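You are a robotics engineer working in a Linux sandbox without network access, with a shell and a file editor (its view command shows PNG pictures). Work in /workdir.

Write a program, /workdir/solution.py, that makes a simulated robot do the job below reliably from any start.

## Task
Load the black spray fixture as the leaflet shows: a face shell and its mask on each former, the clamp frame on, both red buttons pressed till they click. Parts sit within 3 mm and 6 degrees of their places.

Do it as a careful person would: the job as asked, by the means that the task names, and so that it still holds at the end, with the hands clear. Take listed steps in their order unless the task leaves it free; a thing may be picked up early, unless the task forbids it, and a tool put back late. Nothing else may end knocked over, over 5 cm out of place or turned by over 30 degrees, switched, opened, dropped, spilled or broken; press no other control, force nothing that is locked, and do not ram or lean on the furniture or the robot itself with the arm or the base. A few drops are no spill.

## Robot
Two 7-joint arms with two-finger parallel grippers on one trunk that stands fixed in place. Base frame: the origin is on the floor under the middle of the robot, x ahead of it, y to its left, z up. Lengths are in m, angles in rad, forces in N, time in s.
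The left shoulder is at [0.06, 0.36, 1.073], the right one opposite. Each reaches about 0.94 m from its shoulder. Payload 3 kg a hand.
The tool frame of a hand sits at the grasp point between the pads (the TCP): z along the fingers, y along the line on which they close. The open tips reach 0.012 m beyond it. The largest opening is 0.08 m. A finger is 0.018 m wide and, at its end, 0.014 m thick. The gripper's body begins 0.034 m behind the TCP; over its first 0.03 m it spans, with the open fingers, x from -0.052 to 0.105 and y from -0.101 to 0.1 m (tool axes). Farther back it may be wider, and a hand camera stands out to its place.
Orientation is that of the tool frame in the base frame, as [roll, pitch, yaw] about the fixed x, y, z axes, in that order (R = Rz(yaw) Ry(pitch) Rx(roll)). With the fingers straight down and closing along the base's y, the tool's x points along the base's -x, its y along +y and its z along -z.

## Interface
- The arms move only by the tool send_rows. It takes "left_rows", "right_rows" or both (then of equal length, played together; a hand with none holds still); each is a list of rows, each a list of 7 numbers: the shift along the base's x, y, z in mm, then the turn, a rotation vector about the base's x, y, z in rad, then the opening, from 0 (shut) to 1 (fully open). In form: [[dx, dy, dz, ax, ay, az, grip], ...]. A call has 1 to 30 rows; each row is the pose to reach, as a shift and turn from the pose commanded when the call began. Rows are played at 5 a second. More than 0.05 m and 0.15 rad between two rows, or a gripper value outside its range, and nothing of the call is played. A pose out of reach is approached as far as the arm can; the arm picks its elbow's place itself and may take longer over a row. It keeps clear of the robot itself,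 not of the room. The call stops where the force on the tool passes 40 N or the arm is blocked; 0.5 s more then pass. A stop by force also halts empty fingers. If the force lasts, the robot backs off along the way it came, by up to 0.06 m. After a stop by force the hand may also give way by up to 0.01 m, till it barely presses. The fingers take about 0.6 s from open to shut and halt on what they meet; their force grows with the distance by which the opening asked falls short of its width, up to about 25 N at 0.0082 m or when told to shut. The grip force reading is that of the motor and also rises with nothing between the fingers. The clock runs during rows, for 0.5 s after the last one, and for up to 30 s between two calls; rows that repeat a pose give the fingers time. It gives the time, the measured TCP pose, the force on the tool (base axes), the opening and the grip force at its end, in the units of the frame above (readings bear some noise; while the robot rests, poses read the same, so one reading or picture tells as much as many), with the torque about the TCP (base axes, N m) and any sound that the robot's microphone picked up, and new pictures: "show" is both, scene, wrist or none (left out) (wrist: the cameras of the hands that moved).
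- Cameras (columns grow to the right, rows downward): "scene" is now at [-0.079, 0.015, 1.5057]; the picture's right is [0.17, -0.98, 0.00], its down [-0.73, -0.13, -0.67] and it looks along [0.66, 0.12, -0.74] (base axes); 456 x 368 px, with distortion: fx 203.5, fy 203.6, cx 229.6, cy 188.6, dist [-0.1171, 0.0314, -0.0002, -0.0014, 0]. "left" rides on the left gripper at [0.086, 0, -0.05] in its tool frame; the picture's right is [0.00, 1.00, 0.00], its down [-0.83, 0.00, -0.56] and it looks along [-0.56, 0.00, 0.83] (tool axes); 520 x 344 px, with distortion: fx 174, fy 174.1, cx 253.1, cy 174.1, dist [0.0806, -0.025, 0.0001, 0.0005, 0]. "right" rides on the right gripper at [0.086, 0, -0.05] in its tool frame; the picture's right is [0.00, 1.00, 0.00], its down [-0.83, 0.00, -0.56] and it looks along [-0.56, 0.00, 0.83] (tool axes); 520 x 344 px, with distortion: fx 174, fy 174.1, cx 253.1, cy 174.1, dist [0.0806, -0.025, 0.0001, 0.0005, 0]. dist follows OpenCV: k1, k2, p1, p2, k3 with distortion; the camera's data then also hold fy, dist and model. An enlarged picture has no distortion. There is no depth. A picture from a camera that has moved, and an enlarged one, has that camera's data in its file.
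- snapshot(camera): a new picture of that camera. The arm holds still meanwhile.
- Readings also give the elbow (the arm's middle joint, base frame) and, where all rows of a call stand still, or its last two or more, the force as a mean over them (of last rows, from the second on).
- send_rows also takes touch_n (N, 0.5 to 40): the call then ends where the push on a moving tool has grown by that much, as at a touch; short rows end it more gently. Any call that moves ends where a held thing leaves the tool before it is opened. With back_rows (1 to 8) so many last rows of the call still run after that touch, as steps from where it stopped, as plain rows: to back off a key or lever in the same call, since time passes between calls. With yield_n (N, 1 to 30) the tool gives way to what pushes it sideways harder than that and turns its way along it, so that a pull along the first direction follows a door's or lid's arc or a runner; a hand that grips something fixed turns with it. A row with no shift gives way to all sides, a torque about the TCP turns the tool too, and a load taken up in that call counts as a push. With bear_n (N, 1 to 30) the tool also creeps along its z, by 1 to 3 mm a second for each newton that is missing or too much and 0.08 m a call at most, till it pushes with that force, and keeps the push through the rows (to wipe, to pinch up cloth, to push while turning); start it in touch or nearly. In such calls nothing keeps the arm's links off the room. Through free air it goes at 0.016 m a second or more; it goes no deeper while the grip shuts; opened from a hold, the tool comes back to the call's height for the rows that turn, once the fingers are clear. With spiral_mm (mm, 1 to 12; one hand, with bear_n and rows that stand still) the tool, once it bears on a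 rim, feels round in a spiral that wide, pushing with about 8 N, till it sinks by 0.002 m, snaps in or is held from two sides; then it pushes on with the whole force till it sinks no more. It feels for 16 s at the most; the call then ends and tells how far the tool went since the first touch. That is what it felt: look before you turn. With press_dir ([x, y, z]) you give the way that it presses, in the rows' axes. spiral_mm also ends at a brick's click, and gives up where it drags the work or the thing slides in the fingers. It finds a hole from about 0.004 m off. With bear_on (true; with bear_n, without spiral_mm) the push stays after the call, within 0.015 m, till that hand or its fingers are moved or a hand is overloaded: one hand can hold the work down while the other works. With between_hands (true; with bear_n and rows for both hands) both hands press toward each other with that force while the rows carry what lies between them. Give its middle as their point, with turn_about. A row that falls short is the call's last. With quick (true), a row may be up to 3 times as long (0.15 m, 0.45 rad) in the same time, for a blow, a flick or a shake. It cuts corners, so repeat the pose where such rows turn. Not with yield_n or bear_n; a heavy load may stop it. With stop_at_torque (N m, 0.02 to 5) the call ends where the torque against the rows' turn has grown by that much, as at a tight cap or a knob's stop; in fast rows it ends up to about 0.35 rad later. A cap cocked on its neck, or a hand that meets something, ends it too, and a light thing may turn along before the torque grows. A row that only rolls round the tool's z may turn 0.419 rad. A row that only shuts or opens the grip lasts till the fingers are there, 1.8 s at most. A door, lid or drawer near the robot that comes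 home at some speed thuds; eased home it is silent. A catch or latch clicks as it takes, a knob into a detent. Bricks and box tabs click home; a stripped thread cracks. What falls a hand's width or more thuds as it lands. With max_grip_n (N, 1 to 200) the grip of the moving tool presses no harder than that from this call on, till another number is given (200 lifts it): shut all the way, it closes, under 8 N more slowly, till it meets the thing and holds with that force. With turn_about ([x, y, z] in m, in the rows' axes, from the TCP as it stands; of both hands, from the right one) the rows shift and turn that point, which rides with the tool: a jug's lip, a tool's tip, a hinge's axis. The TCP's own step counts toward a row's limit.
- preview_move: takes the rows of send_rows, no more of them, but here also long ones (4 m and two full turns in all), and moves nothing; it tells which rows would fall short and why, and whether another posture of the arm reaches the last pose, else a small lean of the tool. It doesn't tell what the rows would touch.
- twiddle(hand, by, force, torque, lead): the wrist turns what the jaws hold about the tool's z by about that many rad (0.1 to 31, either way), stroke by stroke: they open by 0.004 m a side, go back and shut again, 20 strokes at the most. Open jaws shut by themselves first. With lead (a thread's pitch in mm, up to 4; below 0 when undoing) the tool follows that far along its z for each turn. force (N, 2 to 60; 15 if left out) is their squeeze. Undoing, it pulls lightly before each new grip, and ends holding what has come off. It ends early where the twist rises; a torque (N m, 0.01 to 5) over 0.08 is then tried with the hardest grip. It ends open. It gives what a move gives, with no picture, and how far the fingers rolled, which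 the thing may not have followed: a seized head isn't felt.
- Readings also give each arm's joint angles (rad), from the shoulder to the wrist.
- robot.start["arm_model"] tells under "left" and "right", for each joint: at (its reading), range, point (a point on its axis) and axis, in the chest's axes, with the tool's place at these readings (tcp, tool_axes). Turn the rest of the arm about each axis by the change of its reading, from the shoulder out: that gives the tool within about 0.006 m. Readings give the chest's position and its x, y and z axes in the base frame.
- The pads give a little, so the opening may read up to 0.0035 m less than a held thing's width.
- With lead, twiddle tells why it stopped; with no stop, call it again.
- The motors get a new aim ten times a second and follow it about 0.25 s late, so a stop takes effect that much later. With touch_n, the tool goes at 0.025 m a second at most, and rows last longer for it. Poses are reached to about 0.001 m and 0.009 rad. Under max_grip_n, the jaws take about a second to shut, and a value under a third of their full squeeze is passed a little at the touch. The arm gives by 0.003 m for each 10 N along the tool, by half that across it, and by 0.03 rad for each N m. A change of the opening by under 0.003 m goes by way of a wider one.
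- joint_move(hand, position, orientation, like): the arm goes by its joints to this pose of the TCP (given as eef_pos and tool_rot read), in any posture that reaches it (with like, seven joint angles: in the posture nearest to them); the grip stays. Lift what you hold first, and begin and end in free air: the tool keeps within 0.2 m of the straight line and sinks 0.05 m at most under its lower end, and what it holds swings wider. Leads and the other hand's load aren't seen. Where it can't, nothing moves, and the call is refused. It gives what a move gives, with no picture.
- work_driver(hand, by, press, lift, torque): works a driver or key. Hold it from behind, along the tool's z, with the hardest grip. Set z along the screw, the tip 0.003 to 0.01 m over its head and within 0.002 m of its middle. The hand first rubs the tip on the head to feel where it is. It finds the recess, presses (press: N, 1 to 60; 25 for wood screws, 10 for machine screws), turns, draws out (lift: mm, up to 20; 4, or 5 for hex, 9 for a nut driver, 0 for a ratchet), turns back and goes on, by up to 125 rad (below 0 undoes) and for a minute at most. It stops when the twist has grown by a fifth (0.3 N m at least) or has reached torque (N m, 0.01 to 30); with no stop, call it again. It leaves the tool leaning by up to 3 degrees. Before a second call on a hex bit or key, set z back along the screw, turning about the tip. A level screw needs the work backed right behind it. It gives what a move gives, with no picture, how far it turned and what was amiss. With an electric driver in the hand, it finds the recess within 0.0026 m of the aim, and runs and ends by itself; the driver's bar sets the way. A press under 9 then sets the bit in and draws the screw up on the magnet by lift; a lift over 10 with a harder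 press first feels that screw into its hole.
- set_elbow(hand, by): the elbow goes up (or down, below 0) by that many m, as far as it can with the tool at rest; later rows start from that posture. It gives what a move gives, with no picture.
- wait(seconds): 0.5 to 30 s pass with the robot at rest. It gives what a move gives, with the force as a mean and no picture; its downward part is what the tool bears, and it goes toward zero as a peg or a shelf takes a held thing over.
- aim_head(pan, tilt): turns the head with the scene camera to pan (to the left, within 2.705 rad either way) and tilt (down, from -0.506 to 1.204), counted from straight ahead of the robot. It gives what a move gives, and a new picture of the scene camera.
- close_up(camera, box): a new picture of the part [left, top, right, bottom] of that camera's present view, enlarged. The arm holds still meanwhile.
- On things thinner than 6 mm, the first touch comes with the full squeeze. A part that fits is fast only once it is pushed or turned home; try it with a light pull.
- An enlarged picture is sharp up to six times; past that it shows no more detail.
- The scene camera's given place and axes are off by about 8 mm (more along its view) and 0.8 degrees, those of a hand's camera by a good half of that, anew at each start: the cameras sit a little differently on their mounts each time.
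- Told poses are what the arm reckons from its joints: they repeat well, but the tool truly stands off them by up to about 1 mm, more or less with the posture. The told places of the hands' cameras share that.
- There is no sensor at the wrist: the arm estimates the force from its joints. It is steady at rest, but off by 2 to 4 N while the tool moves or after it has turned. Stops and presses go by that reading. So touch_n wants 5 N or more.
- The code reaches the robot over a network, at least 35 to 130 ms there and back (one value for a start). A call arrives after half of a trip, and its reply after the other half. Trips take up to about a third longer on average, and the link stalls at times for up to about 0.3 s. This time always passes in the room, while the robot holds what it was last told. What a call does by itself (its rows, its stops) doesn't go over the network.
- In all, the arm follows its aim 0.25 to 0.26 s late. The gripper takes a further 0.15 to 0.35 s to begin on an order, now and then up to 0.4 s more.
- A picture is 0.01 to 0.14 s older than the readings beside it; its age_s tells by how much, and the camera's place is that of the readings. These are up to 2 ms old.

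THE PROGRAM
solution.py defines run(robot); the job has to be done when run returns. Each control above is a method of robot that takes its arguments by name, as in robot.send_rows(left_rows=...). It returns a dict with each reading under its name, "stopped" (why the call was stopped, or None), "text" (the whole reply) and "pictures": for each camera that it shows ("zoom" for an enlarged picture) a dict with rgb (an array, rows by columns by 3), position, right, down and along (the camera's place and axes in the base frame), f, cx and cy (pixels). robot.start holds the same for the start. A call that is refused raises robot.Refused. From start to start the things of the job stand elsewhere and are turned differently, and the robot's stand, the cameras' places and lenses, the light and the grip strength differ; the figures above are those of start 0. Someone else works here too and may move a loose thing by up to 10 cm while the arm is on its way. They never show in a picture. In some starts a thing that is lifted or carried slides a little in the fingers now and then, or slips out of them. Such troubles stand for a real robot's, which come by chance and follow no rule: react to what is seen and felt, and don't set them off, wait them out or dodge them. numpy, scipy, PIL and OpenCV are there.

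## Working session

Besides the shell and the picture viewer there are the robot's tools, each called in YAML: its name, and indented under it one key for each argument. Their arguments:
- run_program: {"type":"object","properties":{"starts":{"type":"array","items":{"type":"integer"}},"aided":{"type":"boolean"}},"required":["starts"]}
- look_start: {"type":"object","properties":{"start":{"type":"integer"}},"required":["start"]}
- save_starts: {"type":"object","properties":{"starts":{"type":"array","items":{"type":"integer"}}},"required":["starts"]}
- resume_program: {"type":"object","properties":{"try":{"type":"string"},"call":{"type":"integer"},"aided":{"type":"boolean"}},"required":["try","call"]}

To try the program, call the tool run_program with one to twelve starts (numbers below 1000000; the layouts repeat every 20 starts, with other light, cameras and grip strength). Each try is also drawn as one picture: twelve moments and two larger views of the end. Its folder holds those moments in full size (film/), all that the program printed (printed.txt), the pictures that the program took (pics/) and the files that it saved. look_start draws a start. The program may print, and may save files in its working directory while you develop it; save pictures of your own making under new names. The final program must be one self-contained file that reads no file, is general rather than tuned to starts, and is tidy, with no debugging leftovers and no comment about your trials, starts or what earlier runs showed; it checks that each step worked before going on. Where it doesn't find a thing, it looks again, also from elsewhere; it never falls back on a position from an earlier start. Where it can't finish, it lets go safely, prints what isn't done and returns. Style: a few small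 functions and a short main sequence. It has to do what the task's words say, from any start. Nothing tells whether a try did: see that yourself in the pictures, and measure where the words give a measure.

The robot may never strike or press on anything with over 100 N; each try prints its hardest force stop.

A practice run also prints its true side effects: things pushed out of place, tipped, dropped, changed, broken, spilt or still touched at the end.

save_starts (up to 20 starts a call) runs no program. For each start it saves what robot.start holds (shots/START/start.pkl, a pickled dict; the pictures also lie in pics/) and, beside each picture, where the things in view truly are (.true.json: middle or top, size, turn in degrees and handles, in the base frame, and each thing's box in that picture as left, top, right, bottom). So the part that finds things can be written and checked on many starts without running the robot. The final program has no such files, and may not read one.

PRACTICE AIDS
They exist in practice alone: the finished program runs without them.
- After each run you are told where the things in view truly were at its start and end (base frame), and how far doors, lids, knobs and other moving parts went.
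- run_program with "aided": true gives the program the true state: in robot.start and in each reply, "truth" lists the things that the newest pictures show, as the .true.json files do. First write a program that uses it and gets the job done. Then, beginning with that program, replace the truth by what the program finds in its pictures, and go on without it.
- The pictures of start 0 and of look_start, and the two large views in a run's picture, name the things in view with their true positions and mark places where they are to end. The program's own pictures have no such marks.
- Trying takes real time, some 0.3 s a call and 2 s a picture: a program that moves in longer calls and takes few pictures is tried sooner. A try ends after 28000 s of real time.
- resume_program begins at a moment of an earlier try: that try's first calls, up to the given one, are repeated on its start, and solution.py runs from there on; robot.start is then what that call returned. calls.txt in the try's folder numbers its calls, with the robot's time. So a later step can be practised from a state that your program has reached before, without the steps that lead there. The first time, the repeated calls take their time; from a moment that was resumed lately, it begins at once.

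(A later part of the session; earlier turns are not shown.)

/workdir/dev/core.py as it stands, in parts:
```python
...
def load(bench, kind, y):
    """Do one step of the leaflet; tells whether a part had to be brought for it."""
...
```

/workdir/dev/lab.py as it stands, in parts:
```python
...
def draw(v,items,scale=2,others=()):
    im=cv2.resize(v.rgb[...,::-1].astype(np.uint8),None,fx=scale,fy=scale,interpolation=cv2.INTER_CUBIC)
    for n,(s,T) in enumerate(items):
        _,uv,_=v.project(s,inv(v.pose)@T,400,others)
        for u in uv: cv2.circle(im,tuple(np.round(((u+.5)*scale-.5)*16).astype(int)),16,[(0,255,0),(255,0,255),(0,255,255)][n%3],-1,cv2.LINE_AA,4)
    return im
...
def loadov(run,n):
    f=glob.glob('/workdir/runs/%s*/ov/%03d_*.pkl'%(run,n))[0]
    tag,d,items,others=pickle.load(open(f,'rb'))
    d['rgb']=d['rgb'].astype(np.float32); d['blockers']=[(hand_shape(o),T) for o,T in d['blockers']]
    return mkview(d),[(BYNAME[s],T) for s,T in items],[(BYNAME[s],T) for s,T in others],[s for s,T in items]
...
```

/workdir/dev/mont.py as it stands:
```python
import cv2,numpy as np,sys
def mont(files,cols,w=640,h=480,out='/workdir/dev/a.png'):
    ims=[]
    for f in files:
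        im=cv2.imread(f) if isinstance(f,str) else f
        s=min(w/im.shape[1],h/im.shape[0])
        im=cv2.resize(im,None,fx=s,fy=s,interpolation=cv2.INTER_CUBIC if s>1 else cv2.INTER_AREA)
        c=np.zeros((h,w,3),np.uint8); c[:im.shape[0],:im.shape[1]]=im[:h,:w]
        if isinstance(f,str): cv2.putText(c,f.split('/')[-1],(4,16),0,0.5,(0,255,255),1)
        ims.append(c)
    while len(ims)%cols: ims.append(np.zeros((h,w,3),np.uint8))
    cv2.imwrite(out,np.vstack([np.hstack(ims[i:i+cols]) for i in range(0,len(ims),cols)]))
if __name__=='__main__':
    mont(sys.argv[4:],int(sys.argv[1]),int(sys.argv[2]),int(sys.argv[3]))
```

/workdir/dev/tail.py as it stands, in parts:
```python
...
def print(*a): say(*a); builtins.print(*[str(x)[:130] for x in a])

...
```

```bash
cd /workdir/dev; grep -n "RELAY" -A22 ../runs/027_start49*/log.txt | cut -c1-220 | head -150
```

```text
46: 355 RELAY
47- 373   choose took 4 s
48- 386 [39] spot face shell (0.5472 -0.1158 0.7806 y133 t166.1) d[-0.6 1.1 0.1|0.0 0.2 -0.6] m0.88
49- 391 [40] spot face shell (0.5468 -0.1160 0.7804 y133 t166.3) d[0.4 0.2 0.2|0.0 0.2 -0.7] m0.83
50- 391 grip face shell right grasp [6.4 2.0 1.0|33.1 176.9 -0.0] at (0.5468 -0.1160 0.7804 y133 t166.3)
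51- 398   width 42.4 clock 207.2
52- 440    move left STOP None miss [-0.8 1.1 84.6|-8.3 -20.1 0.3] F [-1.4 -2.1  0.4] w56.9 
53- 440 Trouble: the left arm was stopped (None)
54- 440 LETGO clock 227.6 ['(0.4554 0.1392 0.9566 y112 t68.2)', '(0.4509 -0.0001 0.9606 y0 t90.0)']
55- 446    move left STOP None miss [-2.7 2.0 -11.2|-1.0 -0.7 1.0] F [-1.1 -1.2 -0.8] w64.0 
56- 485    move right STOP stopped in row 10 (right hand): touch miss [1.7 0.7 6.8|-0.2 -0.1 0.1] F [-0.9 -2.3  0.2] w42.4 
57- 496 [41] spot tray (0.6382 0.4351 0.7504 y-6 t0.3) d[0.0 -0.0 0.0|0.3 -0.0 0.0] m0.84
58- 498 [42] spot tray (0.5102 -0.1904 0.7504 y3 t0.2) d[1.1 -0.8 0.0|0.0 -0.2 0.0] m0.71
59- 499 [43] spot face shell (0.5516 -0.1602 0.7544 y-9 t0.0) d[1.6 -0.5 0.0|-0.0 -0.0 -0.0] m0.65
60- 500 [44] spot face shell (0.4713 -0.2270 0.7544 y-13 t0.1) d[1.4 -0.2 -0.0|0.0 0.1 -0.5] m0.79
61- 502 [45] spot brass eye mask (0.5753 0.3993 0.7544 y-3 t0.1) d[-0.0 0.0 -0.0|-0.1 -0.0 -0.0] m0.78
62- 503 [46] spot brass eye mask (0.7016 0.4703 0.7544 y-8 t0.0) d[0.0 -0.0 -0.0|-0.0 -0.0 0.0] m0.77
63- 505 [47] spot steel mouth mask (0.6928 0.3869 0.7544 y-4 t0.0) d[-0.0 -0.0 -0.0|-0.0 -0.0 -0.0] m0.76
64- 506 [48] spot steel mouth mask (0.5843 0.4831 0.7544 y-9 t0.0) d[-0.0 -0.0 -0.0|-0.0 -0.0 -0.0] m0.73
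65- 508 [49] spot clamp frame (0.6651 0.1431 0.7623 y170 t0.2) d[-0.0 0.0 -0.0|-0.0 -0.0 0.0] m0.84
66- 509 [50] spot red button (0.3665 -0.2341 0.7504 y-3 t0.0) d[0.0 0.0 -0.0|-0.0 0.0 -1.0] m0.89
67- 510 [51] spot red button (0.6441 -0.1294 0.7504 y-2 t0.0) d[1.1 -0.8 -0.0|0.0 0.0 -0.5] m0.87
68- 514 HUNT face shell head
--
95: 826 RELAY
96- 842   choose took 5 s
97- 847   choose took 5 s
98- 858 [83] spot face shell (0.5333 0.0959 0.7818 y40 t156.2) d[-0.7 -0.9 -0.0|0.0 -0.0 0.4] m0.87
99- 863 [84] spot face shell (0.5327 0.0964 0.7815 y40 t156.4) d[-0.7 -0.6 -0.0|0.2 -0.0 0.3] m0.90
100- 864 grip face shell right grasp [-1.0 0.0 -6.0|-127.3 127.3 0.0] at (0.5327 0.0964 0.7815 y40 t156.4)
101- 869   width 49.4 clock 426.9
102- 901 [85, 86]   handover fit [-1.3 2.9 -3.0|1.2 -2.1 -0.4] 0.68 [0.82, 0.74]
103- 901 grip face shell left grasp [6.4 2.0 16.0|0.0 0.0 -21.2] at (0.4473 0.0026 0.9601 y88 t88.0)
104- 909   width 42.3 clock 448.2
105- 950    move left STOP stopped in row 11 (left hand): touch miss [-0.2 -0.0 5.7|0.1 -0.0 -0.4] F [0.1 0.7 1.5] w42.3 
106- 961 [87] spot face shell (0.3510 0.0400 0.7536 y21 t0.2) d[1.8 -0.2 0.2|-0.1 0.1 0.3] m0.97
107- 966 [88] spot face shell (0.3512 0.0402 0.7536 y21 t0.2) d[0.2 0.1 0.3|-0.1 0.2 0.2] m0.95
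108- 966 grip face shell left grasp [6.4 -2.0 16.0|-0.0 -0.0 -158.8] at (0.3512 0.0402 0.7536 y21 t0.2)
109- 972   width 42.3 clock 486.7
110- 983 [89]   meas shift [2.0 0.1 -0.1|-0.0 -0.5 -0.1] part-goal [-2.3 -0.4 17.3|-0.4 0.5 -0.3] m 0.63/0.78
111- 987   before lower [-0.2 0.6 12.5|-0.3 0.1 -0.2]
112- 992   lower True [0.1 0.0 0.3|0.1 0.0 -0.2] F [-0.8  2.2  5.8]
113- 998 [90] spot face shell (0.5404 0.1333 0.7626 y-1 t0.2) d[0.7 -0.0 0.2|-0.1 0.2 -0.6] m0.97
114- 998 LOAD 6 face shell -34 clock 500.0
115-1014 [91] spot face shell (0.4712 -0.2267 0.7545 y-12 t0.1) d[-0.2 0.1 0.1|-0.0 0.1 1.2] m0.73
116-1021 [92] spot face shell (0.4708 -0.2265 0.7545 y-13 t0.2) d[-0.4 0.1 0.1|0.1 0.2 -0.7] m0.69
117-1021 grip face shell right grasp [6.4 2.0 16.0|0.0 0.0 158.8] at (0.4708 -0.2265 0.7545 y-13 t0.2)
--
145:1208 RELAY
146-1226   choose took 3 s
147-1234 [115] spot face shell (0.5461 -0.1250 0.7780 y129 t162.7) d[-0.5 -0.5 -0.2|0.0 -0.1 -0.6] m0.85
148-1239 [116] spot face shell (0.5456 -0.1254 0.7777 y129 t162.5) d[0.7 0.2 0.2|-0.3 -0.1 -1.2] m0.84
149-1240 grip face shell right grasp [-1.0 0.0 1.0|-127.3 127.3 0.0] at (0.5456 -0.1254 0.7777 y129 t162.5)
150-1244    move right STOP stopped in row 9 (right hand): touch miss [0.5 0.6 0.8|-0.0 -0.3 -0.0] F [0.1 1.  0.3] w57.2 
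151-1247   width 49.5 clock 647.2
152-1275 [117, 118]   handover fit [-0.9 1.1 -2.2|1.2 -3.0 -2.3] 0.66 [0.78, 0.68]
153-1275 grip face shell left grasp [6.4 2.0 16.0|0.0 0.0 -21.2] at (0.4485 -0.0011 0.9606 y87 t87.1)
154-1284   width 42.3 clock 666.5
155-1308    move left STOP stopped in row 15 (left hand): the held thing left the tool; the commanded pose is now the measured one miss [0.9 0.9 0.3|0.0 -0.2 -0.2] F [-0.4 -0.9  1.3] w0.0 ['heard: thud']
156-1308 Trouble: the left arm was stopped (stopped in row 15 (left hand): the held thing left the tool; the commanded pose is now the measured one)
157-1308 LETGO clock 680.4 ['(0.4481 0.0158 0.9556 y-0 t0.2)', '(0.3303 -0.4798 1.1224 y-0 t0.2)']
158-1317 [119] spot tray (0.6382 0.4351 0.7504 y-6 t0.3) d[0.1 0.0 0.0|0.3 0.0 -0.0] m0.83
159-1318 [120] spot tray (0.5102 -0.1905 0.7504 y3 t0.2) d[-0.2 0.2 0.0|0.0 -0.1 -0.0] m0.86
160-1319 [121] spot brass eye mask (0.5753 0.3993 0.7544 y-3 t0.1) d[-0.0 -0.0 -0.0|-0.1 -0.0 0.0] m0.78
161-1321 [122] spot brass eye mask (0.7016 0.4703 0.7544 y-8 t0.0) d[0.0 0.0 -0.0|-0.0 -0.0 0.0] m0.77
162-1322 [123] spot steel mouth mask (0.6928 0.3869 0.7544 y-4 t0.0) d[0.0 -0.0 -0.0|-0.0 -0.0 0.0] m0.76
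163-1324 [124] spot steel mouth mask (0.5843 0.4831 0.7544 y-9 t0.0) d[0.0 -0.0 -0.0|-0.0 -0.0 0.0] m0.73
164-1326 [125] spot clamp frame (0.6651 0.1431 0.7623 y170 t0.3) d[0.0 -0.0 -0.0|-0.0 -0.0 0.0] m0.84
165-1327 [126] spot red button (0.3665 -0.2341 0.7504 y-4 t0.0) d[-0.0 -0.0 -0.0|-0.0 0.0 -0.8] m0.90
166-1328 [127] spot red button (0.6442 -0.1294 0.7504 y-2 t0.0) d[-0.1 0.2 -0.0|-0.0 0.0 -0.4] m0.87
167-1332 HUNT face shell head
--
171:1406 RELAY
172-1423   choose took 3 s
173-1427   choose took 3 s
174-1436 [136] spot face shell (0.4470 0.0250 0.7702 y132 t179.8) d[-0.0 -0.2 0.2|0.0 -0.2 0.1] m0.95
175-1441 [137] spot face shell (0.4466 0.0246 0.7707 y177 t179.7) d[-0.1 0.5 -0.3|0.1 0.3 0.3] m0.83
176-1441 grip face shell left grasp [6.4 2.0 1.0|-176.9 33.1 0.0] at (0.4466 0.0246 0.7707 y177 t179.7)
177-1447   width 42.3 clock 760.3
178-1478 [138, 139]   handover fit [-0.9 -0.1 2.0|0.8 -0.2 1.0] 0.67 [0.79, 0.74]
179-1478 grip face shell right grasp [-1.0 0.0 16.0|-0.0 -0.0 -90.0] at (0.4441 -0.0012 0.9552 y23 t91.0)
180-1487   width 49.4 clock 779.5
181-1529    move right STOP stopped in row 10 (right hand): touch miss [0.8 0.5 7.2|0.3 -0.1 0.2] F [ 0.5 -1.1  0.9] w49.4 
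182-1545 [140] spot face shell (0.3492 0.0390 0.7536 y90 t0.2) d[-1.2 1.2 0.3|-0.1 0.2 -0.0] m0.97
183-1549 [141] spot face shell (0.3490 0.0395 0.7536 y90 t0.2) d[0.5 0.2 0.2|-0.1 0.2 0.1] m0.97
184-1549 grip face shell left grasp [6.4 -2.0 16.0|-0.0 -0.0 -158.8] at (0.3490 0.0395 0.7536 y90 t0.2)
185-1555   width 42.3 clock 824.2
186-1565 [142]   meas shift [0.9 0.1 -0.4|-0.1 0.5 0.4] part-goal [-0.6 -0.2 16.3|0.2 -1.0 0.6] m 0.81/0.80
187-1567   before lower [-0.5 -0.3 12.5|0.1 0.0 -0.2]
188-1572   lower True [-0.1 -0.4 -0.1|-0.2 0.0 0.3] F [-0.4  0.5  2.3]
189-1577 [143] spot face shell (0.5406 -0.0028 0.7625 y-0 t0.1) d[1.0 -0.1 0.1|-0.1 0.1 0.1] m0.97
190-1585 INSPECT [144] face  0.88 face  0.94 face  0.92 face  0.93
191-1585 LOAD 10 brass eye mask 102 clock 845.3
192-1598 [145] spot brass eye mask (0.5759 0.4001 0.7543 y-3 t0.1) d[0.5 0.8 -0.1|-0.0 -0.0 -0.0] m0.87
193-1602 [146] spot brass eye mask (0.5760 0.3999 0.7544 y-3 t0.1) d[0.2 -0.2 0.0|-0.0 -0.0 0.0] m0.85
```

```bash
cd /workdir/dev; cat t_e.py | head -40; cat sub.py; python3 - <<'E'
import pickle,glob,numpy as np
np.set_printoptions(precision=3,suppress=True)
s=pickle.load(open(sorted(glob.glob('../shots/*/start.pkl'))[0],'rb'))
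for side in ('left','right'):
    m=s['arm_model'][side]
    for k,v in m.items(): print(side,k,np.array(v))
E
```

```text
def run(robot):
    b=load_state(robot,'/workdir/runs/016_start13/state_14.pkl'); b.parts=[p for p in b.parts if p.seated or p.kind in TRAYS]
    def truth(tag,arm):
        r=robot.snapshot(camera=arm.side)
        say(tag,[{k:v for k,v in t.items() if k not in('box','size')} for t in r.get('truth',[]) if 'clamp button' in str(t) or 'clamp frame' in str(t)])
    VERBOSE[0]=1
    for arm,y in ((b.arms[1],-152),(b.arms[0],152)):
        park(b,*(a for a in b.arms if a is not arm))
        B=b.places(BUTTON,y)[0]; top=pose(apply(B,(0,0,34*MM)),0); arm.jaws(0); travel(b,arm,raised(top,0.03)); truth('before',arm)
        arm.settle(raised(top,4*MM),0); arm.move(raised(top,-14*MM),step=1.0*MM,touch_n=25); truth('pressed',arm); arm.move(raised(top,20*MM),step=0.01); truth('after',arm)
        arm.jaws(0.032); g=pose(apply(B,(0,0,22*MM)),0); arm.move(g,step=0.004); truth('round',arm); arm.jaws(0); truth('gripped',arm)
        for k in range(6):
            arm.move(raised(arm.at,1.2*MM)); truth('pull%d'%k,arm)
        arm.jaws(0.032); arm.move(raised(top,0.03))
def sub(p,*pairs):
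    p='/workdir/dev/'+p; s=open(p).read()
    for a,b in pairs:
        assert a in s,(p,a); s=s.replace(a,b)
    open(p,'w').write(s)
left at [ 0.24   0.079  0.086  2.018 -0.005  1.042  0.333]
left range [[-2.862  2.862]
 [-1.728  1.728]
 [-2.862  2.862]
 [ 0.105  3.037]
 [-2.862  2.862]
 [-0.576  3.124]
 [-3.648  2.077]]
left point [[0.06  0.36  0.   ]
 [0.06  0.36  0.   ]
 [0.084 0.354 0.315]
 [0.162 0.328 0.309]
 [0.516 0.207 0.188]
 [0.516 0.207 0.188]
 [0.599 0.179 0.081]]
left axis [[ 0.     0.    -1.   ]
 [ 0.238  0.971  0.   ]
 [-0.076  0.019 -0.997]
 [ 0.32   0.948 -0.007]
 [-0.819  0.28   0.501]
 [ 0.322  0.947 -0.002]
 [-0.003  0.003  1.   ]]
left slides [False False False False False False False]
left tcp [ 0.6    0.178 -0.019]
left tool_axes [[-1.    -0.005 -0.003]
 [-0.005  1.    -0.003]
 [ 0.003 -0.003 -1.   ]]
right at [ 0.026 -0.246  0.022  2.346  0.006  1.042  0.044]
right range [[-2.862  2.862]
 [-1.728  1.728]
 [-2.862  2.862]
 [ 0.105  3.037]
 [-2.862  2.862]
 [-0.576  3.124]
 [-3.648  2.077]]
right point [[ 0.06  -0.36   0.   ]
 [ 0.06  -0.36   0.   ]
 [-0.017 -0.362  0.306]
 [ 0.063 -0.358  0.327]
 [ 0.436 -0.341  0.204]
 [ 0.436 -0.341  0.204]
 [ 0.523 -0.337  0.097]]
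right axis [[ 0.     0.     1.   ]
 [-0.026  1.     0.   ]
 [-0.243 -0.006  0.97 ]
 [-0.047  0.999 -0.005]
 [ 0.862  0.038 -0.505]
 [-0.044  0.999 -0.   ]
 [-0.001 -0.    -1.   ]]
right slides [False False False False False False False]
right tcp [ 0.523 -0.337 -0.004]
right tool_axes [[-1.    -0.001  0.001]
 [-0.001  1.    -0.   ]
 [-0.001 -0.    -1.   ]]
```

```bash
cd /workdir/dev; cat lab.py st.py ov.py; for s in 44 54 58; do echo == $s; grep -h "DROP\|Trouble\|  place \|RELAY\|HUNT\|tiles\|INSPECT" ../runs/027_start$s/log.txt | cut -c1-190 | head -40; done
```

```text
import re,pickle,glob,sys,time,json
from core import *
from mont import mont
np.set_printoptions(precision=3,suppress=True,linewidth=170)
NAMES={'white face shell':SHELL,'brass eye mask':EYE_MASK,'steel mouth mask':MOUTH_MASK,'blue clamp frame':FRAME,'red clamp button':BUTTON}
HALF={SHELL:.0085,EYE_MASK:.011,MOUTH_MASK:.011,FRAME:.007,BUTTON:.011}
def truths():
    out={};cur=None
    for l in open('/workdir/dev/truths.txt'):
        if l.startswith('START'): cur=out.setdefault(int(l.split()[1]),[]);continue
        m=re.match(r'\s+(.*?) \[(.*?)\] \[(.*?)\] (\S+) ',l)
        if m and m[1] in NAMES:
            k=NAMES[m[1]];p=np.array(eval(m[2]));p[2]-=HALF[k]
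            cur.append((k,pose(p,np.radians(float(m[4])+90))))
    return out
TR=truths()
def mkview(d):
    v=View.__new__(View);v.__dict__.update(d);v.heed=np.float32(d.get("heed",1));return v
def surveys():
    for f in sorted(glob.glob('/workdir/runs/*/survey.pkl')):
        n=int(f.split('start')[1].split('/')[0]);d=pickle.load(open(f,'rb'))
        yield n,d['F'],d['furn'],[(T,mkview(v)) for T,v in d['views']]
def draw(v,items,scale=2,others=()):
    im=cv2.resize(v.rgb[...,::-1].astype(np.uint8),None,fx=scale,fy=scale,interpolation=cv2.INTER_CUBIC)
    for n,(s,T) in enumerate(items):
        _,uv,_=v.project(s,inv(v.pose)@T,400,others)
        for u in uv: cv2.circle(im,tuple(np.round(((u+.5)*scale-.5)*16).astype(int)),16,[(0,255,0),(255,0,255),(0,255,255)][n%3],-1,cv2.LINE_AA,4)
    return im
BYNAME={k.name:k.shape for k in KINDS}; BYNAME.update(tray0=TRAYS[0].shape,tray1=TRAYS[1].shape); BYNAME.update(fixture=FIXTURE,booth=BOOTH,leaflet=LEAFLET)
KIND={k.name:k for k in KINDS}
def loadov(run,n):
    f=glob.glob('/workdir/runs/%s*/ov/%03d_*.pkl'%(run,n))[0]
    tag,d,items,others=pickle.load(open(f,'rb'))
    d['rgb']=d['rgb'].astype(np.float32); d['blockers']=[(hand_shape(o),T) for o,T in d['blockers']]
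    return mkview(d),[(BYNAME[s],T) for s,T in items],[(BYNAME[s],T) for s,T in others],[s for s,T in items]
def showov(run,ns,cols=3,w=520,h=374,raw=False):
    ims=[]
    for n in ns:
        v,items,others,_=loadov(run,n); im=draw(v,[] if raw else items,2,others); cv2.putText(im,str(n),(8,30),0,1,(0,255,255),2); ims.append(im)
    mont(ims,cols,w,h)
from lab import *
def state(path):
    d=pickle.load(open(path,'rb')); b=Bench.__new__(Bench); b.arms=[]; b.hold=b.wanted=None
    for i,side in enumerate(('left','right')):
        a=Arm.__new__(Arm); a.side=side; a.shoulder,a.roll_range=d['sh'][i]; a.at=rest_pose(a); b.arms.append(a)
    b.fixture=d['F']; b.furniture=list(zip((BOOTH,LEAFLET),d['furn'])); b.parts=[Part(KINDS[k],T,s) for k,T,s in d['parts']]
    return b
def six(D): return '[%s|%s]'%(' '.join('%.1f'%v for v in D[:3,3]/MM),' '.join('%.0f'%v for v in np.degrees(Rotation.from_matrix(D[:3,:3]).as_rotvec())))
def table(b,part,goal,lean=1,arms=(0,)):
    for a in (b.arms[i] for i in arms):
        for g in part.kind.grasps:
            if g.use<=lean:
                H=part.pose@g.pose; o=g.width+GAP
                print(a.side,six(g.pose),'yaw %.0f flaw %.1f'%(np.degrees(yaw_of(H)),g.flaw),'reach',a.reaches(H),'margin %.2f'%a.roll_margin(H),'things %.1f furn %.1f'%(clearance(H,o,b.things(but=part))/MM,clearance(H,o,b.furniture)/MM),'awk %.1f + %.1f'%(awkwardness(b,a,part,H,o),awkwardness(b,a,part,goal@g.pose,o)))
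from lab import *
a=sys.argv[1:]; raw='raw' in a; a=[x for x in a if x!='raw']
ns=list(map(int,a[1:])); c=min(len(ns),2 if len(ns)<=4 else 3)
showov(a[0],ns,c,780 if c<=2 else 520,540 if c<=2 else 374,raw)
== 44
 350 INSPECT [30] face  0.91 face  0.93 face  0.92 face  0.92
 489 DROP steel mouth mask 21 31 (0.6203 0.1118 0.8200 y-89 t0.2)
 491 Trouble: injected drop
 513 HUNT steel mouth mask head
 675   tiles [47, 48, 49, 50, 51, 52]
 714 [53, 54]   place NONE (0.5286 -0.1300 0.7592 y-180 t90.0) 0.12 0.08 middle [ 528.61 -141.01  759.23] 7 s
 737 [55, 56]   place NONE (0.5961 0.1183 0.7741 y127 t90.0) 0.04 0.16 middle [597.46 107.4  774.11] 6 s
 756 [57, 58]   place NONE (0.5809 0.1135 0.7683 y0 t90.0) 0.19 0.08 middle [580.89 102.46 768.33] 6 s
 778 [59, 60]   place NONE (0.5355 -0.1257 0.7865 y0 t90.0) 0.10 0.07 middle [ 535.5  -136.7   786.49] 5 s
 800 [61, 62]   place NONE (0.7727 0.4025 0.7724 y11 t149.0) 0.06 0.07 middle [767.32 404.4  762.94] 4 s
 841 HUNT steel mouth mask hand
 955   tiles [63, 64, 65, 66, 67, 68]
 998 [69, 70]   place NONE (0.8090 -0.2258 0.8130 y175 t90.0) 0.08 0.10 middle [ 807.99 -236.71  813.03] 6 s
1012 [71, 72]   place NONE (0.8082 -0.2244 0.7896 y-5 t90.0) 0.17 0.12 middle [ 807.22 -235.4   789.6 ] 4 s
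1023 [73, 74]   place NONE (0.8284 -0.2285 0.8110 y175 t90.0) 0.04 0.08 middle [ 827.42 -239.48  810.99] 2 s
1032 [75, 76]   place NONE (0.8796 -0.2539 0.7923 y169 t90.0) 0.01 0.08 middle [ 881.65 -243.11  792.29] 2 s
1049 [77, 78]   place NONE (0.3795 0.1645 0.7654 y-16 t90.0) 0.06 0.26 middle [376.53 153.93 765.38] 3 s
1103 Trouble: no steel mouth mask was found
1126 HUNT steel mouth mask head
1234   tiles [89, 90, 91, 92, 93, 94]
1266 [95, 96]   place NONE (0.5286 -0.1300 0.7592 y-180 t90.0) 0.12 0.07 middle [ 528.61 -141.01  759.23] 2 s
1289 [97, 98]   place NONE (0.6199 0.5486 0.7723 y-180 t149.0) 0.23 0.42 middle [619.86 542.92 762.85] 8 s
1305 [99, 100]   place NONE (0.5919 0.0465 0.7829 y122 t90.0) 0.10 0.22 middle [592.23  35.53 782.91] 3 s
1317 [101, 102]   place NONE (0.5992 0.1170 0.7654 y122 t90.0) -0.00 0.22 middle [599.54 105.97 765.38] 2 s
1335 [103, 104]   place NONE (0.5355 -0.1257 0.7865 y0 t90.0) 0.10 0.08 middle [ 535.5  -136.7   786.49] 3 s
1377 HUNT steel mouth mask hand
1478   tiles [105, 106, 107, 108, 109, 110]
1516 [111, 112]   place NONE (0.8148 -0.2263 0.8102 y175 t90.0) -0.00 0.13 middle [ 813.81 -237.28  810.21] 3 s
1528 [113, 114]   place NONE (0.8139 -0.2245 0.7893 y-5 t90.0) 0.07 0.11 middle [ 812.92 -235.49  789.28] 2 s
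1540 [115, 116]   place NONE (0.9223 -0.2607 0.7586 y169 t90.0) 0.05 0.03 middle [ 924.31 -249.85  758.57] 3 s
1560 [117, 118]   place NONE (0.8719 0.5074 0.7956 y37 t90.0) 0.02 -0.02 middle [878.49 498.62 795.61] 2 s
1574 [119, 120]   place NONE (0.8385 -0.2432 0.8035 y111 t90.0) 0.05 0.03 middle [ 840.14 -232.35  803.53] 1 s
1574 Trouble: no steel mouth mask was found
1593 HUNT steel mouth mask head
1681   tiles [126, 127, 128, 129, 130, 131]
1716 [132, 133]   place NONE (0.5286 -0.1300 0.7592 y-180 t90.0) 0.12 0.09 middle [ 528.61 -141.01  759.23] 4 s
1735 [134, 135]   place NONE (0.5919 0.0495 0.7829 y122 t90.0) 0.09 0.23 middle [592.23  38.46 782.91] 3 s
1755 [136, 137]   place NONE (0.5232 -0.1224 0.8074 y-180 t90.0) 0.10 0.16 middle [ 523.21 -133.39  807.43] 2 s
1782 [138, 139]   place NONE (0.5805 0.5241 0.8223 y-180 t149.0) 0.05 -0.03 middle [580.46 518.46 812.86] 11 s
1813 [140, 141]   place NONE (0.5638 0.5426 0.7800 y-180 t149.0) 0.17 0.30 middle [563.84 536.98 770.56] 15 s
== 54
 351 INSPECT [30] face  0.92 face  0.91 face  0.92 face  0.94
 487 DROP steel mouth mask 30 35 (0.4902 0.0456 0.8166 y-91 t0.1)
 489 Trouble: injected drop
 515 HUNT steel mouth mask head
 679   tiles [47, 48, 49, 50, 51, 52]
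 715 [53, 54]   place NONE (0.4953 0.0597 0.7653 y127 t90.0) 0.08 0.23 middle [496.63  48.79 765.25] 4 s
 729 [55, 56]   place NONE (0.4843 0.1850 0.7684 y-53 t90.0) -0.07 0.15 middle [485.62 174.05 768.36] 4 s
 738 Trouble: the left arm was stopped (None)
 764 HUNT steel mouth mask head
 872   tiles [63, 64, 65, 66, 67, 68]
 899 Trouble: the left arm was stopped (None)
 924 HUNT steel mouth mask head
1027   tiles [75, 76, 77, 78, 79, 80]
1054 Trouble: the left arm was stopped (None)
1077 HUNT tray head
1123 HUNT tray hand
1145 [87, 88]   place  (0.5536 0.4431 0.7507 y1 t0.5) 0.85 0.86 middle [553.61 443.09 758.67] 14 s
1158 HUNT steel mouth mask head
1263   tiles [89, 90, 91, 92, 93, 94]
1309 [95, 96]   place  (0.4943 0.4848 0.7545 y-2 t0.4) 0.72 0.80 middle [494.23 484.76 765.48] 18 s
1331 [97, 98]   place NONE (0.2882 0.4597 0.7777 y169 t90.0) 0.15 0.09 middle [296.56 452.54 777.68] 2 s
1341 [99, 100]   place NONE (0.4953 0.0597 0.7653 y127 t90.0) 0.05 0.16 middle [496.63  48.79 765.25] 1 s
1351 [101, 102]   place NONE (0.4843 0.1850 0.7684 y-53 t90.0) -0.06 0.18 middle [485.62 174.05 768.36] 1 s
1358 Trouble: the left arm was stopped (None)
1377 HUNT steel mouth mask head
1475   tiles [109, 110, 111, 112, 113, 114]
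1507 [115, 116]   place NONE (0.2900 0.4626 0.7684 y169 t90.0) 0.01 0.08 middle [298.31 455.44 768.37] 3 s
1517 [117, 118]   place NONE (0.4928 0.0595 0.7684 y127 t90.0) 0.06 0.21 middle [494.16  48.56 768.39] 1 s
1532 [119, 120]   place NONE (0.5073 0.3920 0.7775 y180 t149.0) 0.04 0.01 middle [502.35 389.23 768.11] 5 s
1543 [121, 122]   place NONE (0.4658 0.0823 0.8241 y-111 t90.0) 0.11 0.10 middle [464.15  93.17 824.11] 1 s
1553 [123, 124]   place NONE (0.3062 0.4784 0.7925 y-5 t90.0) -0.01 -0.04 middle [315.13 472.04 792.48] 2 s
1591 HUNT steel mouth mask hand
1677   tiles [125, 126, 127, 128, 129, 130]
1718 [131, 132]   place NONE (0.3337 -0.2923 0.7927 y-106 t90.0) -0.01 0.37 middle [ 336.39 -303.02  792.68] 4 s
1734 [133, 134]   place NONE (0.3742 -0.2743 0.8245 y-106 t90.0) 0.00 0.57 middle [ 376.8  -285.01  824.55] 5 s
1747 [135, 136]   place NONE (0.3160 -0.2938 0.7897 y-106 t90.0) -0.00 0.36 middle [ 318.63 -304.44  789.73] 2 s
1755 [137, 138]   place NONE (0.3515 -0.2783 0.8209 y-106 t90.0) 0.00 0.41 middle [ 354.18 -288.97  820.92] 1 s
1771 [139, 140]   place NONE (0.2800 0.1593 0.7653 y-11 t90.0) 0.15 0.12 middle [277.93 148.46 765.25] 2 s
1804 DROP steel mouth mask 27 37 (0.4904 0.1183 0.8173 y90 t0.3)
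1806 Trouble: injected drop
== 58
 374 INSPECT [31] face  0.96 face  0.93 face  0.93 face  0.93
 519 DROP steel mouth mask 19 33 (0.5884 0.2051 0.8154 y-91 t0.2)
 521 Trouble: injected drop
 543 HUNT steel mouth mask head
 700   tiles [49, 50, 51, 52, 53, 54]
 775 [55, 56]   place  (0.6080 0.3209 0.7506 y-1 t10.1) 0.77 0.84 middle [607.95 318.96 761.4 ] 39 s
 876 DROP steel mouth mask 28 31 (0.5406 0.0157 0.8229 y-90 t11.6)
 879 Trouble: injected drop
 900 HUNT steel mouth mask head
1025   tiles [68, 69, 70, 71, 72, 73]
1077 [74, 75]   place  (0.5408 0.0093 0.7675 y1 t19.5) 0.84 0.85 middle [540.64  12.94 777.92] 21 s
1147 INSPECT [80] brass 0.80 brass 0.82 steel 0.03
1147 Trouble: a steel mouth mask is no longer in its place
1160 HUNT steel mouth mask head
1274   tiles [86, 87, 88, 89, 90, 91]
1306 [92, 93]   place NONE (0.4785 -0.1142 0.7614 y180 t90.0) 0.09 0.09 middle [ 478.45 -125.21  761.41] 3 s
1326 [94, 95]   place NONE (0.5113 0.1102 0.7954 y-0 t90.0) 0.11 0.19 middle [511.28  99.21 795.35] 5 s
1345 [96, 97]   place NONE (0.4856 -0.1103 0.7834 y180 t90.0) 0.10 0.12 middle [ 485.58 -121.34  783.41] 1 s
1363 [98, 99]   place NONE (0.4961 -0.0208 0.8170 y180 t90.0) 0.15 0.13 middle [496.05 -31.83 817.01] 7 s
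1382 [100, 101]   place NONE (0.2279 0.3821 0.8238 y164 t90.0) -0.02 0.27 middle [220.22 390.   823.78] 2 s
1425 HUNT steel mouth mask hand
1506   tiles [102, 103, 104, 105, 106, 107]
1544 [108, 109]   place NONE (0.8121 -0.2344 0.7817 y180 t90.0) 0.11 0.20 middle [ 812.11 -223.4   781.73] 2 s
1562 [110, 111]   place NONE (0.3365 0.1588 0.7685 y-127 t90.0) 0.05 0.07 middle [335.18 147.86 768.5 ] 2 s
1586 [112, 113]   place NONE (0.8064 -0.2058 0.8063 y-5 t90.0) 0.17 0.16 middle [ 805.41 -216.75  806.3 ] 9 s
1616 [114, 115]   place NONE (0.8054 0.2057 0.7988 y-117 t90.0) 0.13 0.12 middle [806.08 194.69 798.78] 11 s
1634 [116, 117]   place NONE (0.8251 0.0936 0.7880 y175 t90.0) -0.11 0.02 middle [826.11 104.6  787.95] 3 s
1634 Trouble: no steel mouth mask was found
1660 HUNT steel mouth mask head
1737   tiles [123, 124, 125, 126, 127, 128]
1771 [129, 130]   place NONE (0.2606 0.3966 0.8068 y-138 t90.0) 0.07 0.00 middle [253.16 404.77 806.75] 3 s
1789 [131, 132]   place NONE (0.4681 -0.1153 0.7549 y180 t90.0) 0.17 0.09 middle [ 468.03 -126.33  754.95] 1 s
1800 [133, 134]   place NONE (0.4827 -0.1103 0.7834 y180 t90.0) 0.11 0.12 middle [ 482.63 -121.33  783.45] 2 s
1821 [135, 136]   place NONE (0.5365 0.1142 0.7646 y-0 t90.0) 0.24 0.00 middle [536.53 103.24 764.59] 5 s
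1845 [137, 138]   place NONE (0.5661 -0.0211 0.7585 y122 t90.0) 0.38 0.32 middle [566.47 -32.12 758.52] 5 s
1891 HUNT steel mouth mask hand
1986   tiles [139, 140, 141, 142, 143, 144]
2025 [145, 146]   place NONE (0.8208 -0.2051 0.7883 y175 t90.0) 0.15 0.09 middle [ 819.78 -216.1   788.29] 2 s
2034 [147, 148]   place NONE (0.8029 -0.2333 0.7867 y180 t90.0) 0.04 0.09 middle [ 802.95 -222.32  786.72] 1 s
2054 [149, 150]   place NONE (0.3370 0.1595 0.7646 y-127 t90.0) 0.09 0.08 middle [335.61 148.62 764.59] 4 s
```

```bash
cd /workdir/dev; python3 - <<'E'
from lab import *
ims=[]
for run,ns in (('027_start44',(48,51)),('027_start54',(48,51)),('027_start58',(87,90))):
    for n in ns:
        v,items,others,_=loadov(run,n)
        ims.append(draw(v,[],2)); 
        im=draw(v,items[:6],2); h=cv2.resize(np.float32(v.heed),None,fx=2,fy=2)[...,None]; ims.append(np.uint8(im*(0.35+0.65*h)))
mont(ims,4,456,368)
E
```

```text
(no output)
```

View /workdir/dev/a.png

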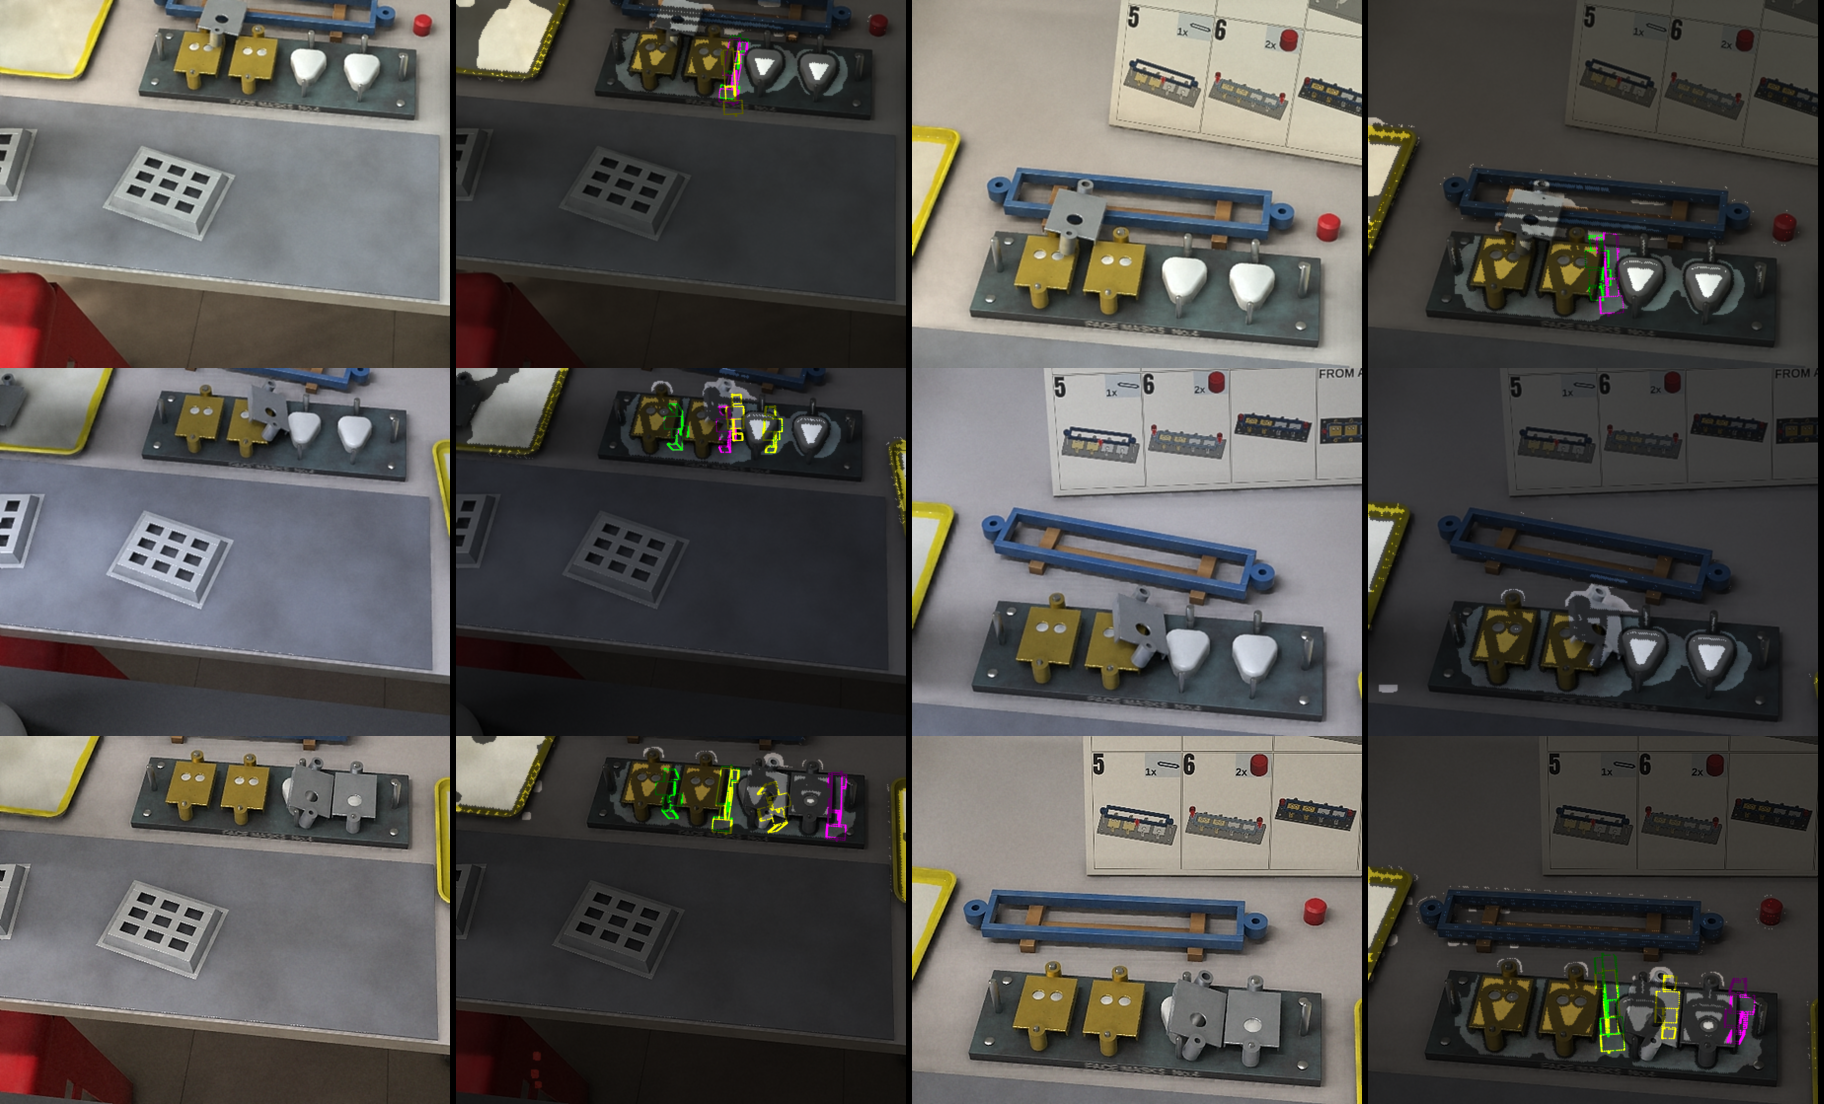

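```bash
cd /workdir/dev; for d in ../runs/02[5-7]*; do echo == $d; grep -h "  place  \|HUNT\|tiles" $d/log.txt | cut -c1-130 | head -14; done; python3 - <<'E'
import pickle,numpy as np
d=pickle.load(open('/workdir/dev/drops.pkl','rb'))
print(type(d),len(d)); print(d[0] if isinstance(d,list) else list(d)[:5])
E
```

```text
== ../runs/025_start12
== ../runs/025_start2
== ../runs/025_start4
 250 HUNT face shell head
 269   tiles [37, 38, 39, 40, 41, 42]
 557 HUNT steel mouth mask head
 610   tiles [67, 68, 69, 70, 71, 72]
== ../runs/025_start9
 339 HUNT brass eye mask head
 382   tiles [42, 43, 44, 45, 46, 47]
 450 HUNT brass eye mask head
 495   tiles [57, 58, 59, 60, 61, 62]
 576 HUNT brass eye mask head
 633   tiles [72, 73, 74, 75, 76, 77]
 704 HUNT brass eye mask head
 755   tiles [87, 88, 89, 90, 91, 92]
 828 HUNT brass eye mask head
 883   tiles [102, 103, 104, 105, 106, 107]
 968 HUNT brass eye mask head
1011   tiles [117, 118, 119, 120, 121, 122]
1078 HUNT brass eye mask head
1120   tiles [132, 133, 134, 135, 136, 137]
== ../runs/026_start24
 368 HUNT brass eye mask head
 445   tiles [42, 43, 44, 45, 46, 47]
 645 HUNT steel mouth mask head
 726   tiles [67, 68, 69, 70, 71, 72]
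 858 HUNT steel mouth mask head
 918   tiles [89, 90, 91, 92, 93, 94]
1020 HUNT steel mouth mask head
1080   tiles [111, 112, 113, 114, 115, 116]
1143 HUNT steel mouth mask head
1224   tiles [125, 126, 127, 128, 129, 130]
1314 HUNT steel mouth mask head
1389   tiles [145, 146, 147, 148, 149, 150]
1444 HUNT steel mouth mask head
1513   tiles [159, 160, 161, 162, 163, 164]
== ../runs/026_start29
 289 HUNT face shell head
 327   tiles [37, 38, 39, 40, 41, 42]
 421 HUNT face shell head
 484   tiles [59, 60, 61, 62, 63, 64]
 570 HUNT face shell head
 608   tiles [79, 80, 81, 82, 83, 84]
 690 HUNT face shell head
 730   tiles [98, 99, 100, 101, 102, 103]
 810 HUNT face shell head
 842   tiles [118, 119, 120, 121, 122, 123]
 945 HUNT face shell head
 988   tiles [138, 139, 140, 141, 142, 143]
1071 HUNT face shell head
1098   tiles [158, 159, 160, 161, 162, 163]
== ../runs/026_start34
 422 HUNT brass eye mask head
 522   tiles [45, 46, 47, 48, 49, 50]
 774 HUNT clamp frame head
 828 HUNT clamp frame head
 992 HUNT red button head
 997   tiles [103, 104, 105, 106, 107, 108]
== ../runs/026_start35
 300 HUNT face shell head
 336   tiles [34, 35, 36, 37, 38, 39]
 463 HUNT face shell head
 518   tiles [57, 58, 59, 60, 61, 62]
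 600 HUNT face shell head
 641   tiles [75, 76, 77, 78, 79, 80]
== ../runs/026_start36
 239 HUNT face shell head
 266   tiles [31, 32, 33, 34, 35, 36]
 346 HUNT face shell head
 379   tiles [51, 52, 53, 54, 55, 56]
 525 HUNT face shell head
 553   tiles [77, 78, 79, 80, 81, 82]
 679 HUNT face shell head
 718   tiles [103, 104, 105, 106, 107, 108]
 803 HUNT face shell head
 834   tiles [123, 124, 125, 126, 127, 128]
 971 HUNT face shell head
1014   tiles [149, 150, 151, 152, 153, 154]
1171 HUNT face shell head
1215   tiles [176, 177, 178, 179, 180, 181]
== ../runs/026_start37
 579 HUNT clamp frame head
 624 HUNT clamp frame hand
 657 HUNT clamp frame head
 702 HUNT clamp frame hand
 739 HUNT clamp frame head
 785 HUNT clamp frame hand
 816 HUNT clamp frame head
 857 HUNT clamp frame hand
 890 HUNT clamp frame head
 938 HUNT clamp frame hand
 975 HUNT clamp frame head
1015 HUNT clamp frame hand
1041 HUNT clamp frame head
1086 HUNT clamp frame hand
== ../runs/027_start40
 258 HUNT face shell head
 315   tiles [31, 32, 33, 34, 35, 36]
 360 [37, 38]   place  (0.5041 -0.2069 0.7545 y-1 t0.3) 0.89 0.85 middle [ 503.13 -206.91  762.97] 14 s
 417 HUNT face shell head
 451   tiles [52, 53, 54, 55, 56, 57]
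 491 [58, 59]   place  (0.5245 -0.1369 0.7543 y-38 t1.1) 0.93 0.88 middle [ 523.61 -136.14  762.81] 9 s
1061 HUNT red button head
1066   tiles [108, 109, 110, 111, 112, 113]
1085 [114, 115]   place  (0.5025 0.1445 0.7535 y9 t0.7) 0.88 0.89 middle [502.43 144.59 764.51] 9 s
== ../runs/027_start44
 513 HUNT steel mouth mask head
 675   tiles [47, 48, 49, 50, 51, 52]
 841 HUNT steel mouth mask hand
 955   tiles [63, 64, 65, 66, 67, 68]
1126 HUNT steel mouth mask head
1234   tiles [89, 90, 91, 92, 93, 94]
1377 HUNT steel mouth mask hand
1478   tiles [105, 106, 107, 108, 109, 110]
1593 HUNT steel mouth mask head
1681   tiles [126, 127, 128, 129, 130, 131]
1864 HUNT steel mouth mask hand
1957   tiles [142, 143, 144, 145, 146, 147]
2098 HUNT steel mouth mask head
2176   tiles [163, 164, 165, 166, 167, 168]
== ../runs/027_start49
 257 HUNT face shell head
 311   tiles [31, 32, 33, 34, 35, 36]
 355 [37, 38]   place  (0.5479 -0.1168 0.7805 y133 t165.9) 0.90 0.93 middle [ 548.07 -113.89  772.43] 11 s
 514 HUNT face shell head
 571   tiles [52, 53, 54, 55, 56, 57]
 651 [60, 61]   place  (0.5459 -0.1179 0.7802 y129 t162.8) 0.88 0.92 middle [ 546.08 -114.53  772.32] 27 s
 720 HUNT face shell head
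 767   tiles [75, 76, 77, 78, 79, 80]
 826 [81, 82]   place  (0.5340 0.0950 0.7823 y40 t156.2) 0.96 0.92 middle [534.14  91.77 774.35] 25 s
1073 HUNT face shell head
1117   tiles [103, 104, 105, 106, 107, 108]
1161 [109, 110]   place  (0.4558 -0.0035 0.7539 y-159 t1.2) 0.96 0.88 middle [456.58  -3.   762.37] 15 s
1332 HUNT face shell head
1362   tiles [128, 129, 130, 131, 132, 133]
== ../runs/027_start54
 515 HUNT steel mouth mask head
 679   tiles [47, 48, 49, 50, 51, 52]
 764 HUNT steel mouth mask head
 872   tiles [63, 64, 65, 66, 67, 68]
 924 HUNT steel mouth mask head
1027   tiles [75, 76, 77, 78, 79, 80]
1077 HUNT tray head
1123 HUNT tray hand
1145 [87, 88]   place  (0.5536 0.4431 0.7507 y1 t0.5) 0.85 0.86 middle [553.61 443.09 758.67] 14 s
1158 HUNT steel mouth mask head
1263   tiles [89, 90, 91, 92, 93, 94]
1309 [95, 96]   place  (0.4943 0.4848 0.7545 y-2 t0.4) 0.72 0.80 middle [494.23 484.76 765.48] 18 s
1377 HUNT steel mouth mask head
1475   tiles [109, 110, 111, 112, 113, 114]
== ../runs/027_start55
 275 HUNT face shell head
 333   tiles [31, 32, 33, 34, 35, 36]
 382 [37, 38]   place  (0.5950 -0.0940 0.7597 y-16 t30.1) 0.93 0.94 middle [593.45 -89.51 766.9 ] 15 s
 542 HUNT face shell head
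 631   tiles [57, 58, 59, 60, 61, 62]
 692 [63, 64]   place  (0.5188 -0.1447 0.7548 y10 t0.5) 0.87 0.86 middle [ 517.73 -144.94  763.29] 28 s
 761 HUNT face shell head
 818   tiles [77, 78, 79, 80, 81, 82]
 864 [83, 84]   place  (0.5718 0.0387 0.7828 y172 t156.3) 0.89 0.96 middle [574.23  40.77 774.82] 18 s
== ../runs/027_start56
 317 HUNT face shell head
 354   tiles [34, 35, 36, 37, 38, 39]
 395 [40, 41]   place  (0.4720 0.0316 0.7819 y46 t166.6) 0.93 0.96 middle [471.83  29.7  773.54] 10 s
 719 HUNT brass eye mask head
 835   tiles [67, 68, 69, 70, 71, 72]
 898 [73, 74]   place  (0.5788 0.3058 0.7505 y-1 t3.2) 0.79 0.81 middle [578.76 305.19 761.53] 33 s
1046 HUNT steel mouth mask head
1118   tiles [90, 91, 92, 93, 94, 95]
1189 [96, 97]   place  (0.5734 0.3732 0.7535 y-20 t0.5) 0.75 0.79 middle [573.36 373.33 764.47] 42 s
== ../runs/027_start57
 234 HUNT face shell head
 268   tiles [28, 29, 30, 31, 32, 33]
 323 [34, 35]   place  (0.4999 -0.0304 0.7696 y-166 t178.1) 0.93 0.95 middle [500.06 -29.25 761.09] 23 s
 465 HUNT face shell head
 500   tiles [52, 53, 54, 55, 56, 57]
 567 [58, 59]   place  (0.4631 -0.0324 0.7696 y145 t178.2) 0.94 0.96 middle [462.88 -31.16 761.11] 34 s
 923 HUNT face shell head
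 995   tiles [88, 89, 90, 91, 92, 93]
1038 [94, 95]   place  (0.5105 0.0498 0.7704 y-115 t178.4) 0.89 0.95 middle [511.09  50.59 761.88] 11 s
== ../runs/027_start58
 543 HUNT steel mouth mask head
 700   tiles [49, 50, 51, 52, 53, 54]
 775 [55, 56]   place  (0.6080 0.3209 0.7506 y-1 t10.1) 0.77 0.84 middle [607.95 318.96 761.4 ] 39 s
 900 HUNT steel mouth mask head
1025   tiles [68, 69, 70, 71, 72, 73]
1077 [74, 75]   place  (0.5408 0.0093 0.7675 y1 t19.5) 0.84 0.85 middle [540.64  12.94 777.92] 21 s
1160 HUNT steel mouth mask head
1274   tiles [86, 87, 88, 89, 90, 91]
1425 HUNT steel mouth mask hand
1506   tiles [102, 103, 104, 105, 106, 107]
1660 HUNT steel mouth mask head
1737   tiles [123, 124, 125, 126, 127, 128]
1891 HUNT steel mouth mask hand
1986   tiles [139, 140, 141, 142, 143, 144]
<class 'list'> 400
(0, 0, array([[ 9.71109872e-01,  2.38628838e-01, -1.37661810e-03,
         5.08791743e-01],
       [ 2.38629276e-01, -9.71110726e-01,  1.60822668e-04,
         5.22127568e-02],
       [-1.29847167e-03, -4.84677860e-04, -9.99999040e-01,
         7.70012576e-01],
       [ 0.00000000e+00,  0.00000000e+00,  0.00000000e+00,
         1.00000000e+00]]))
```

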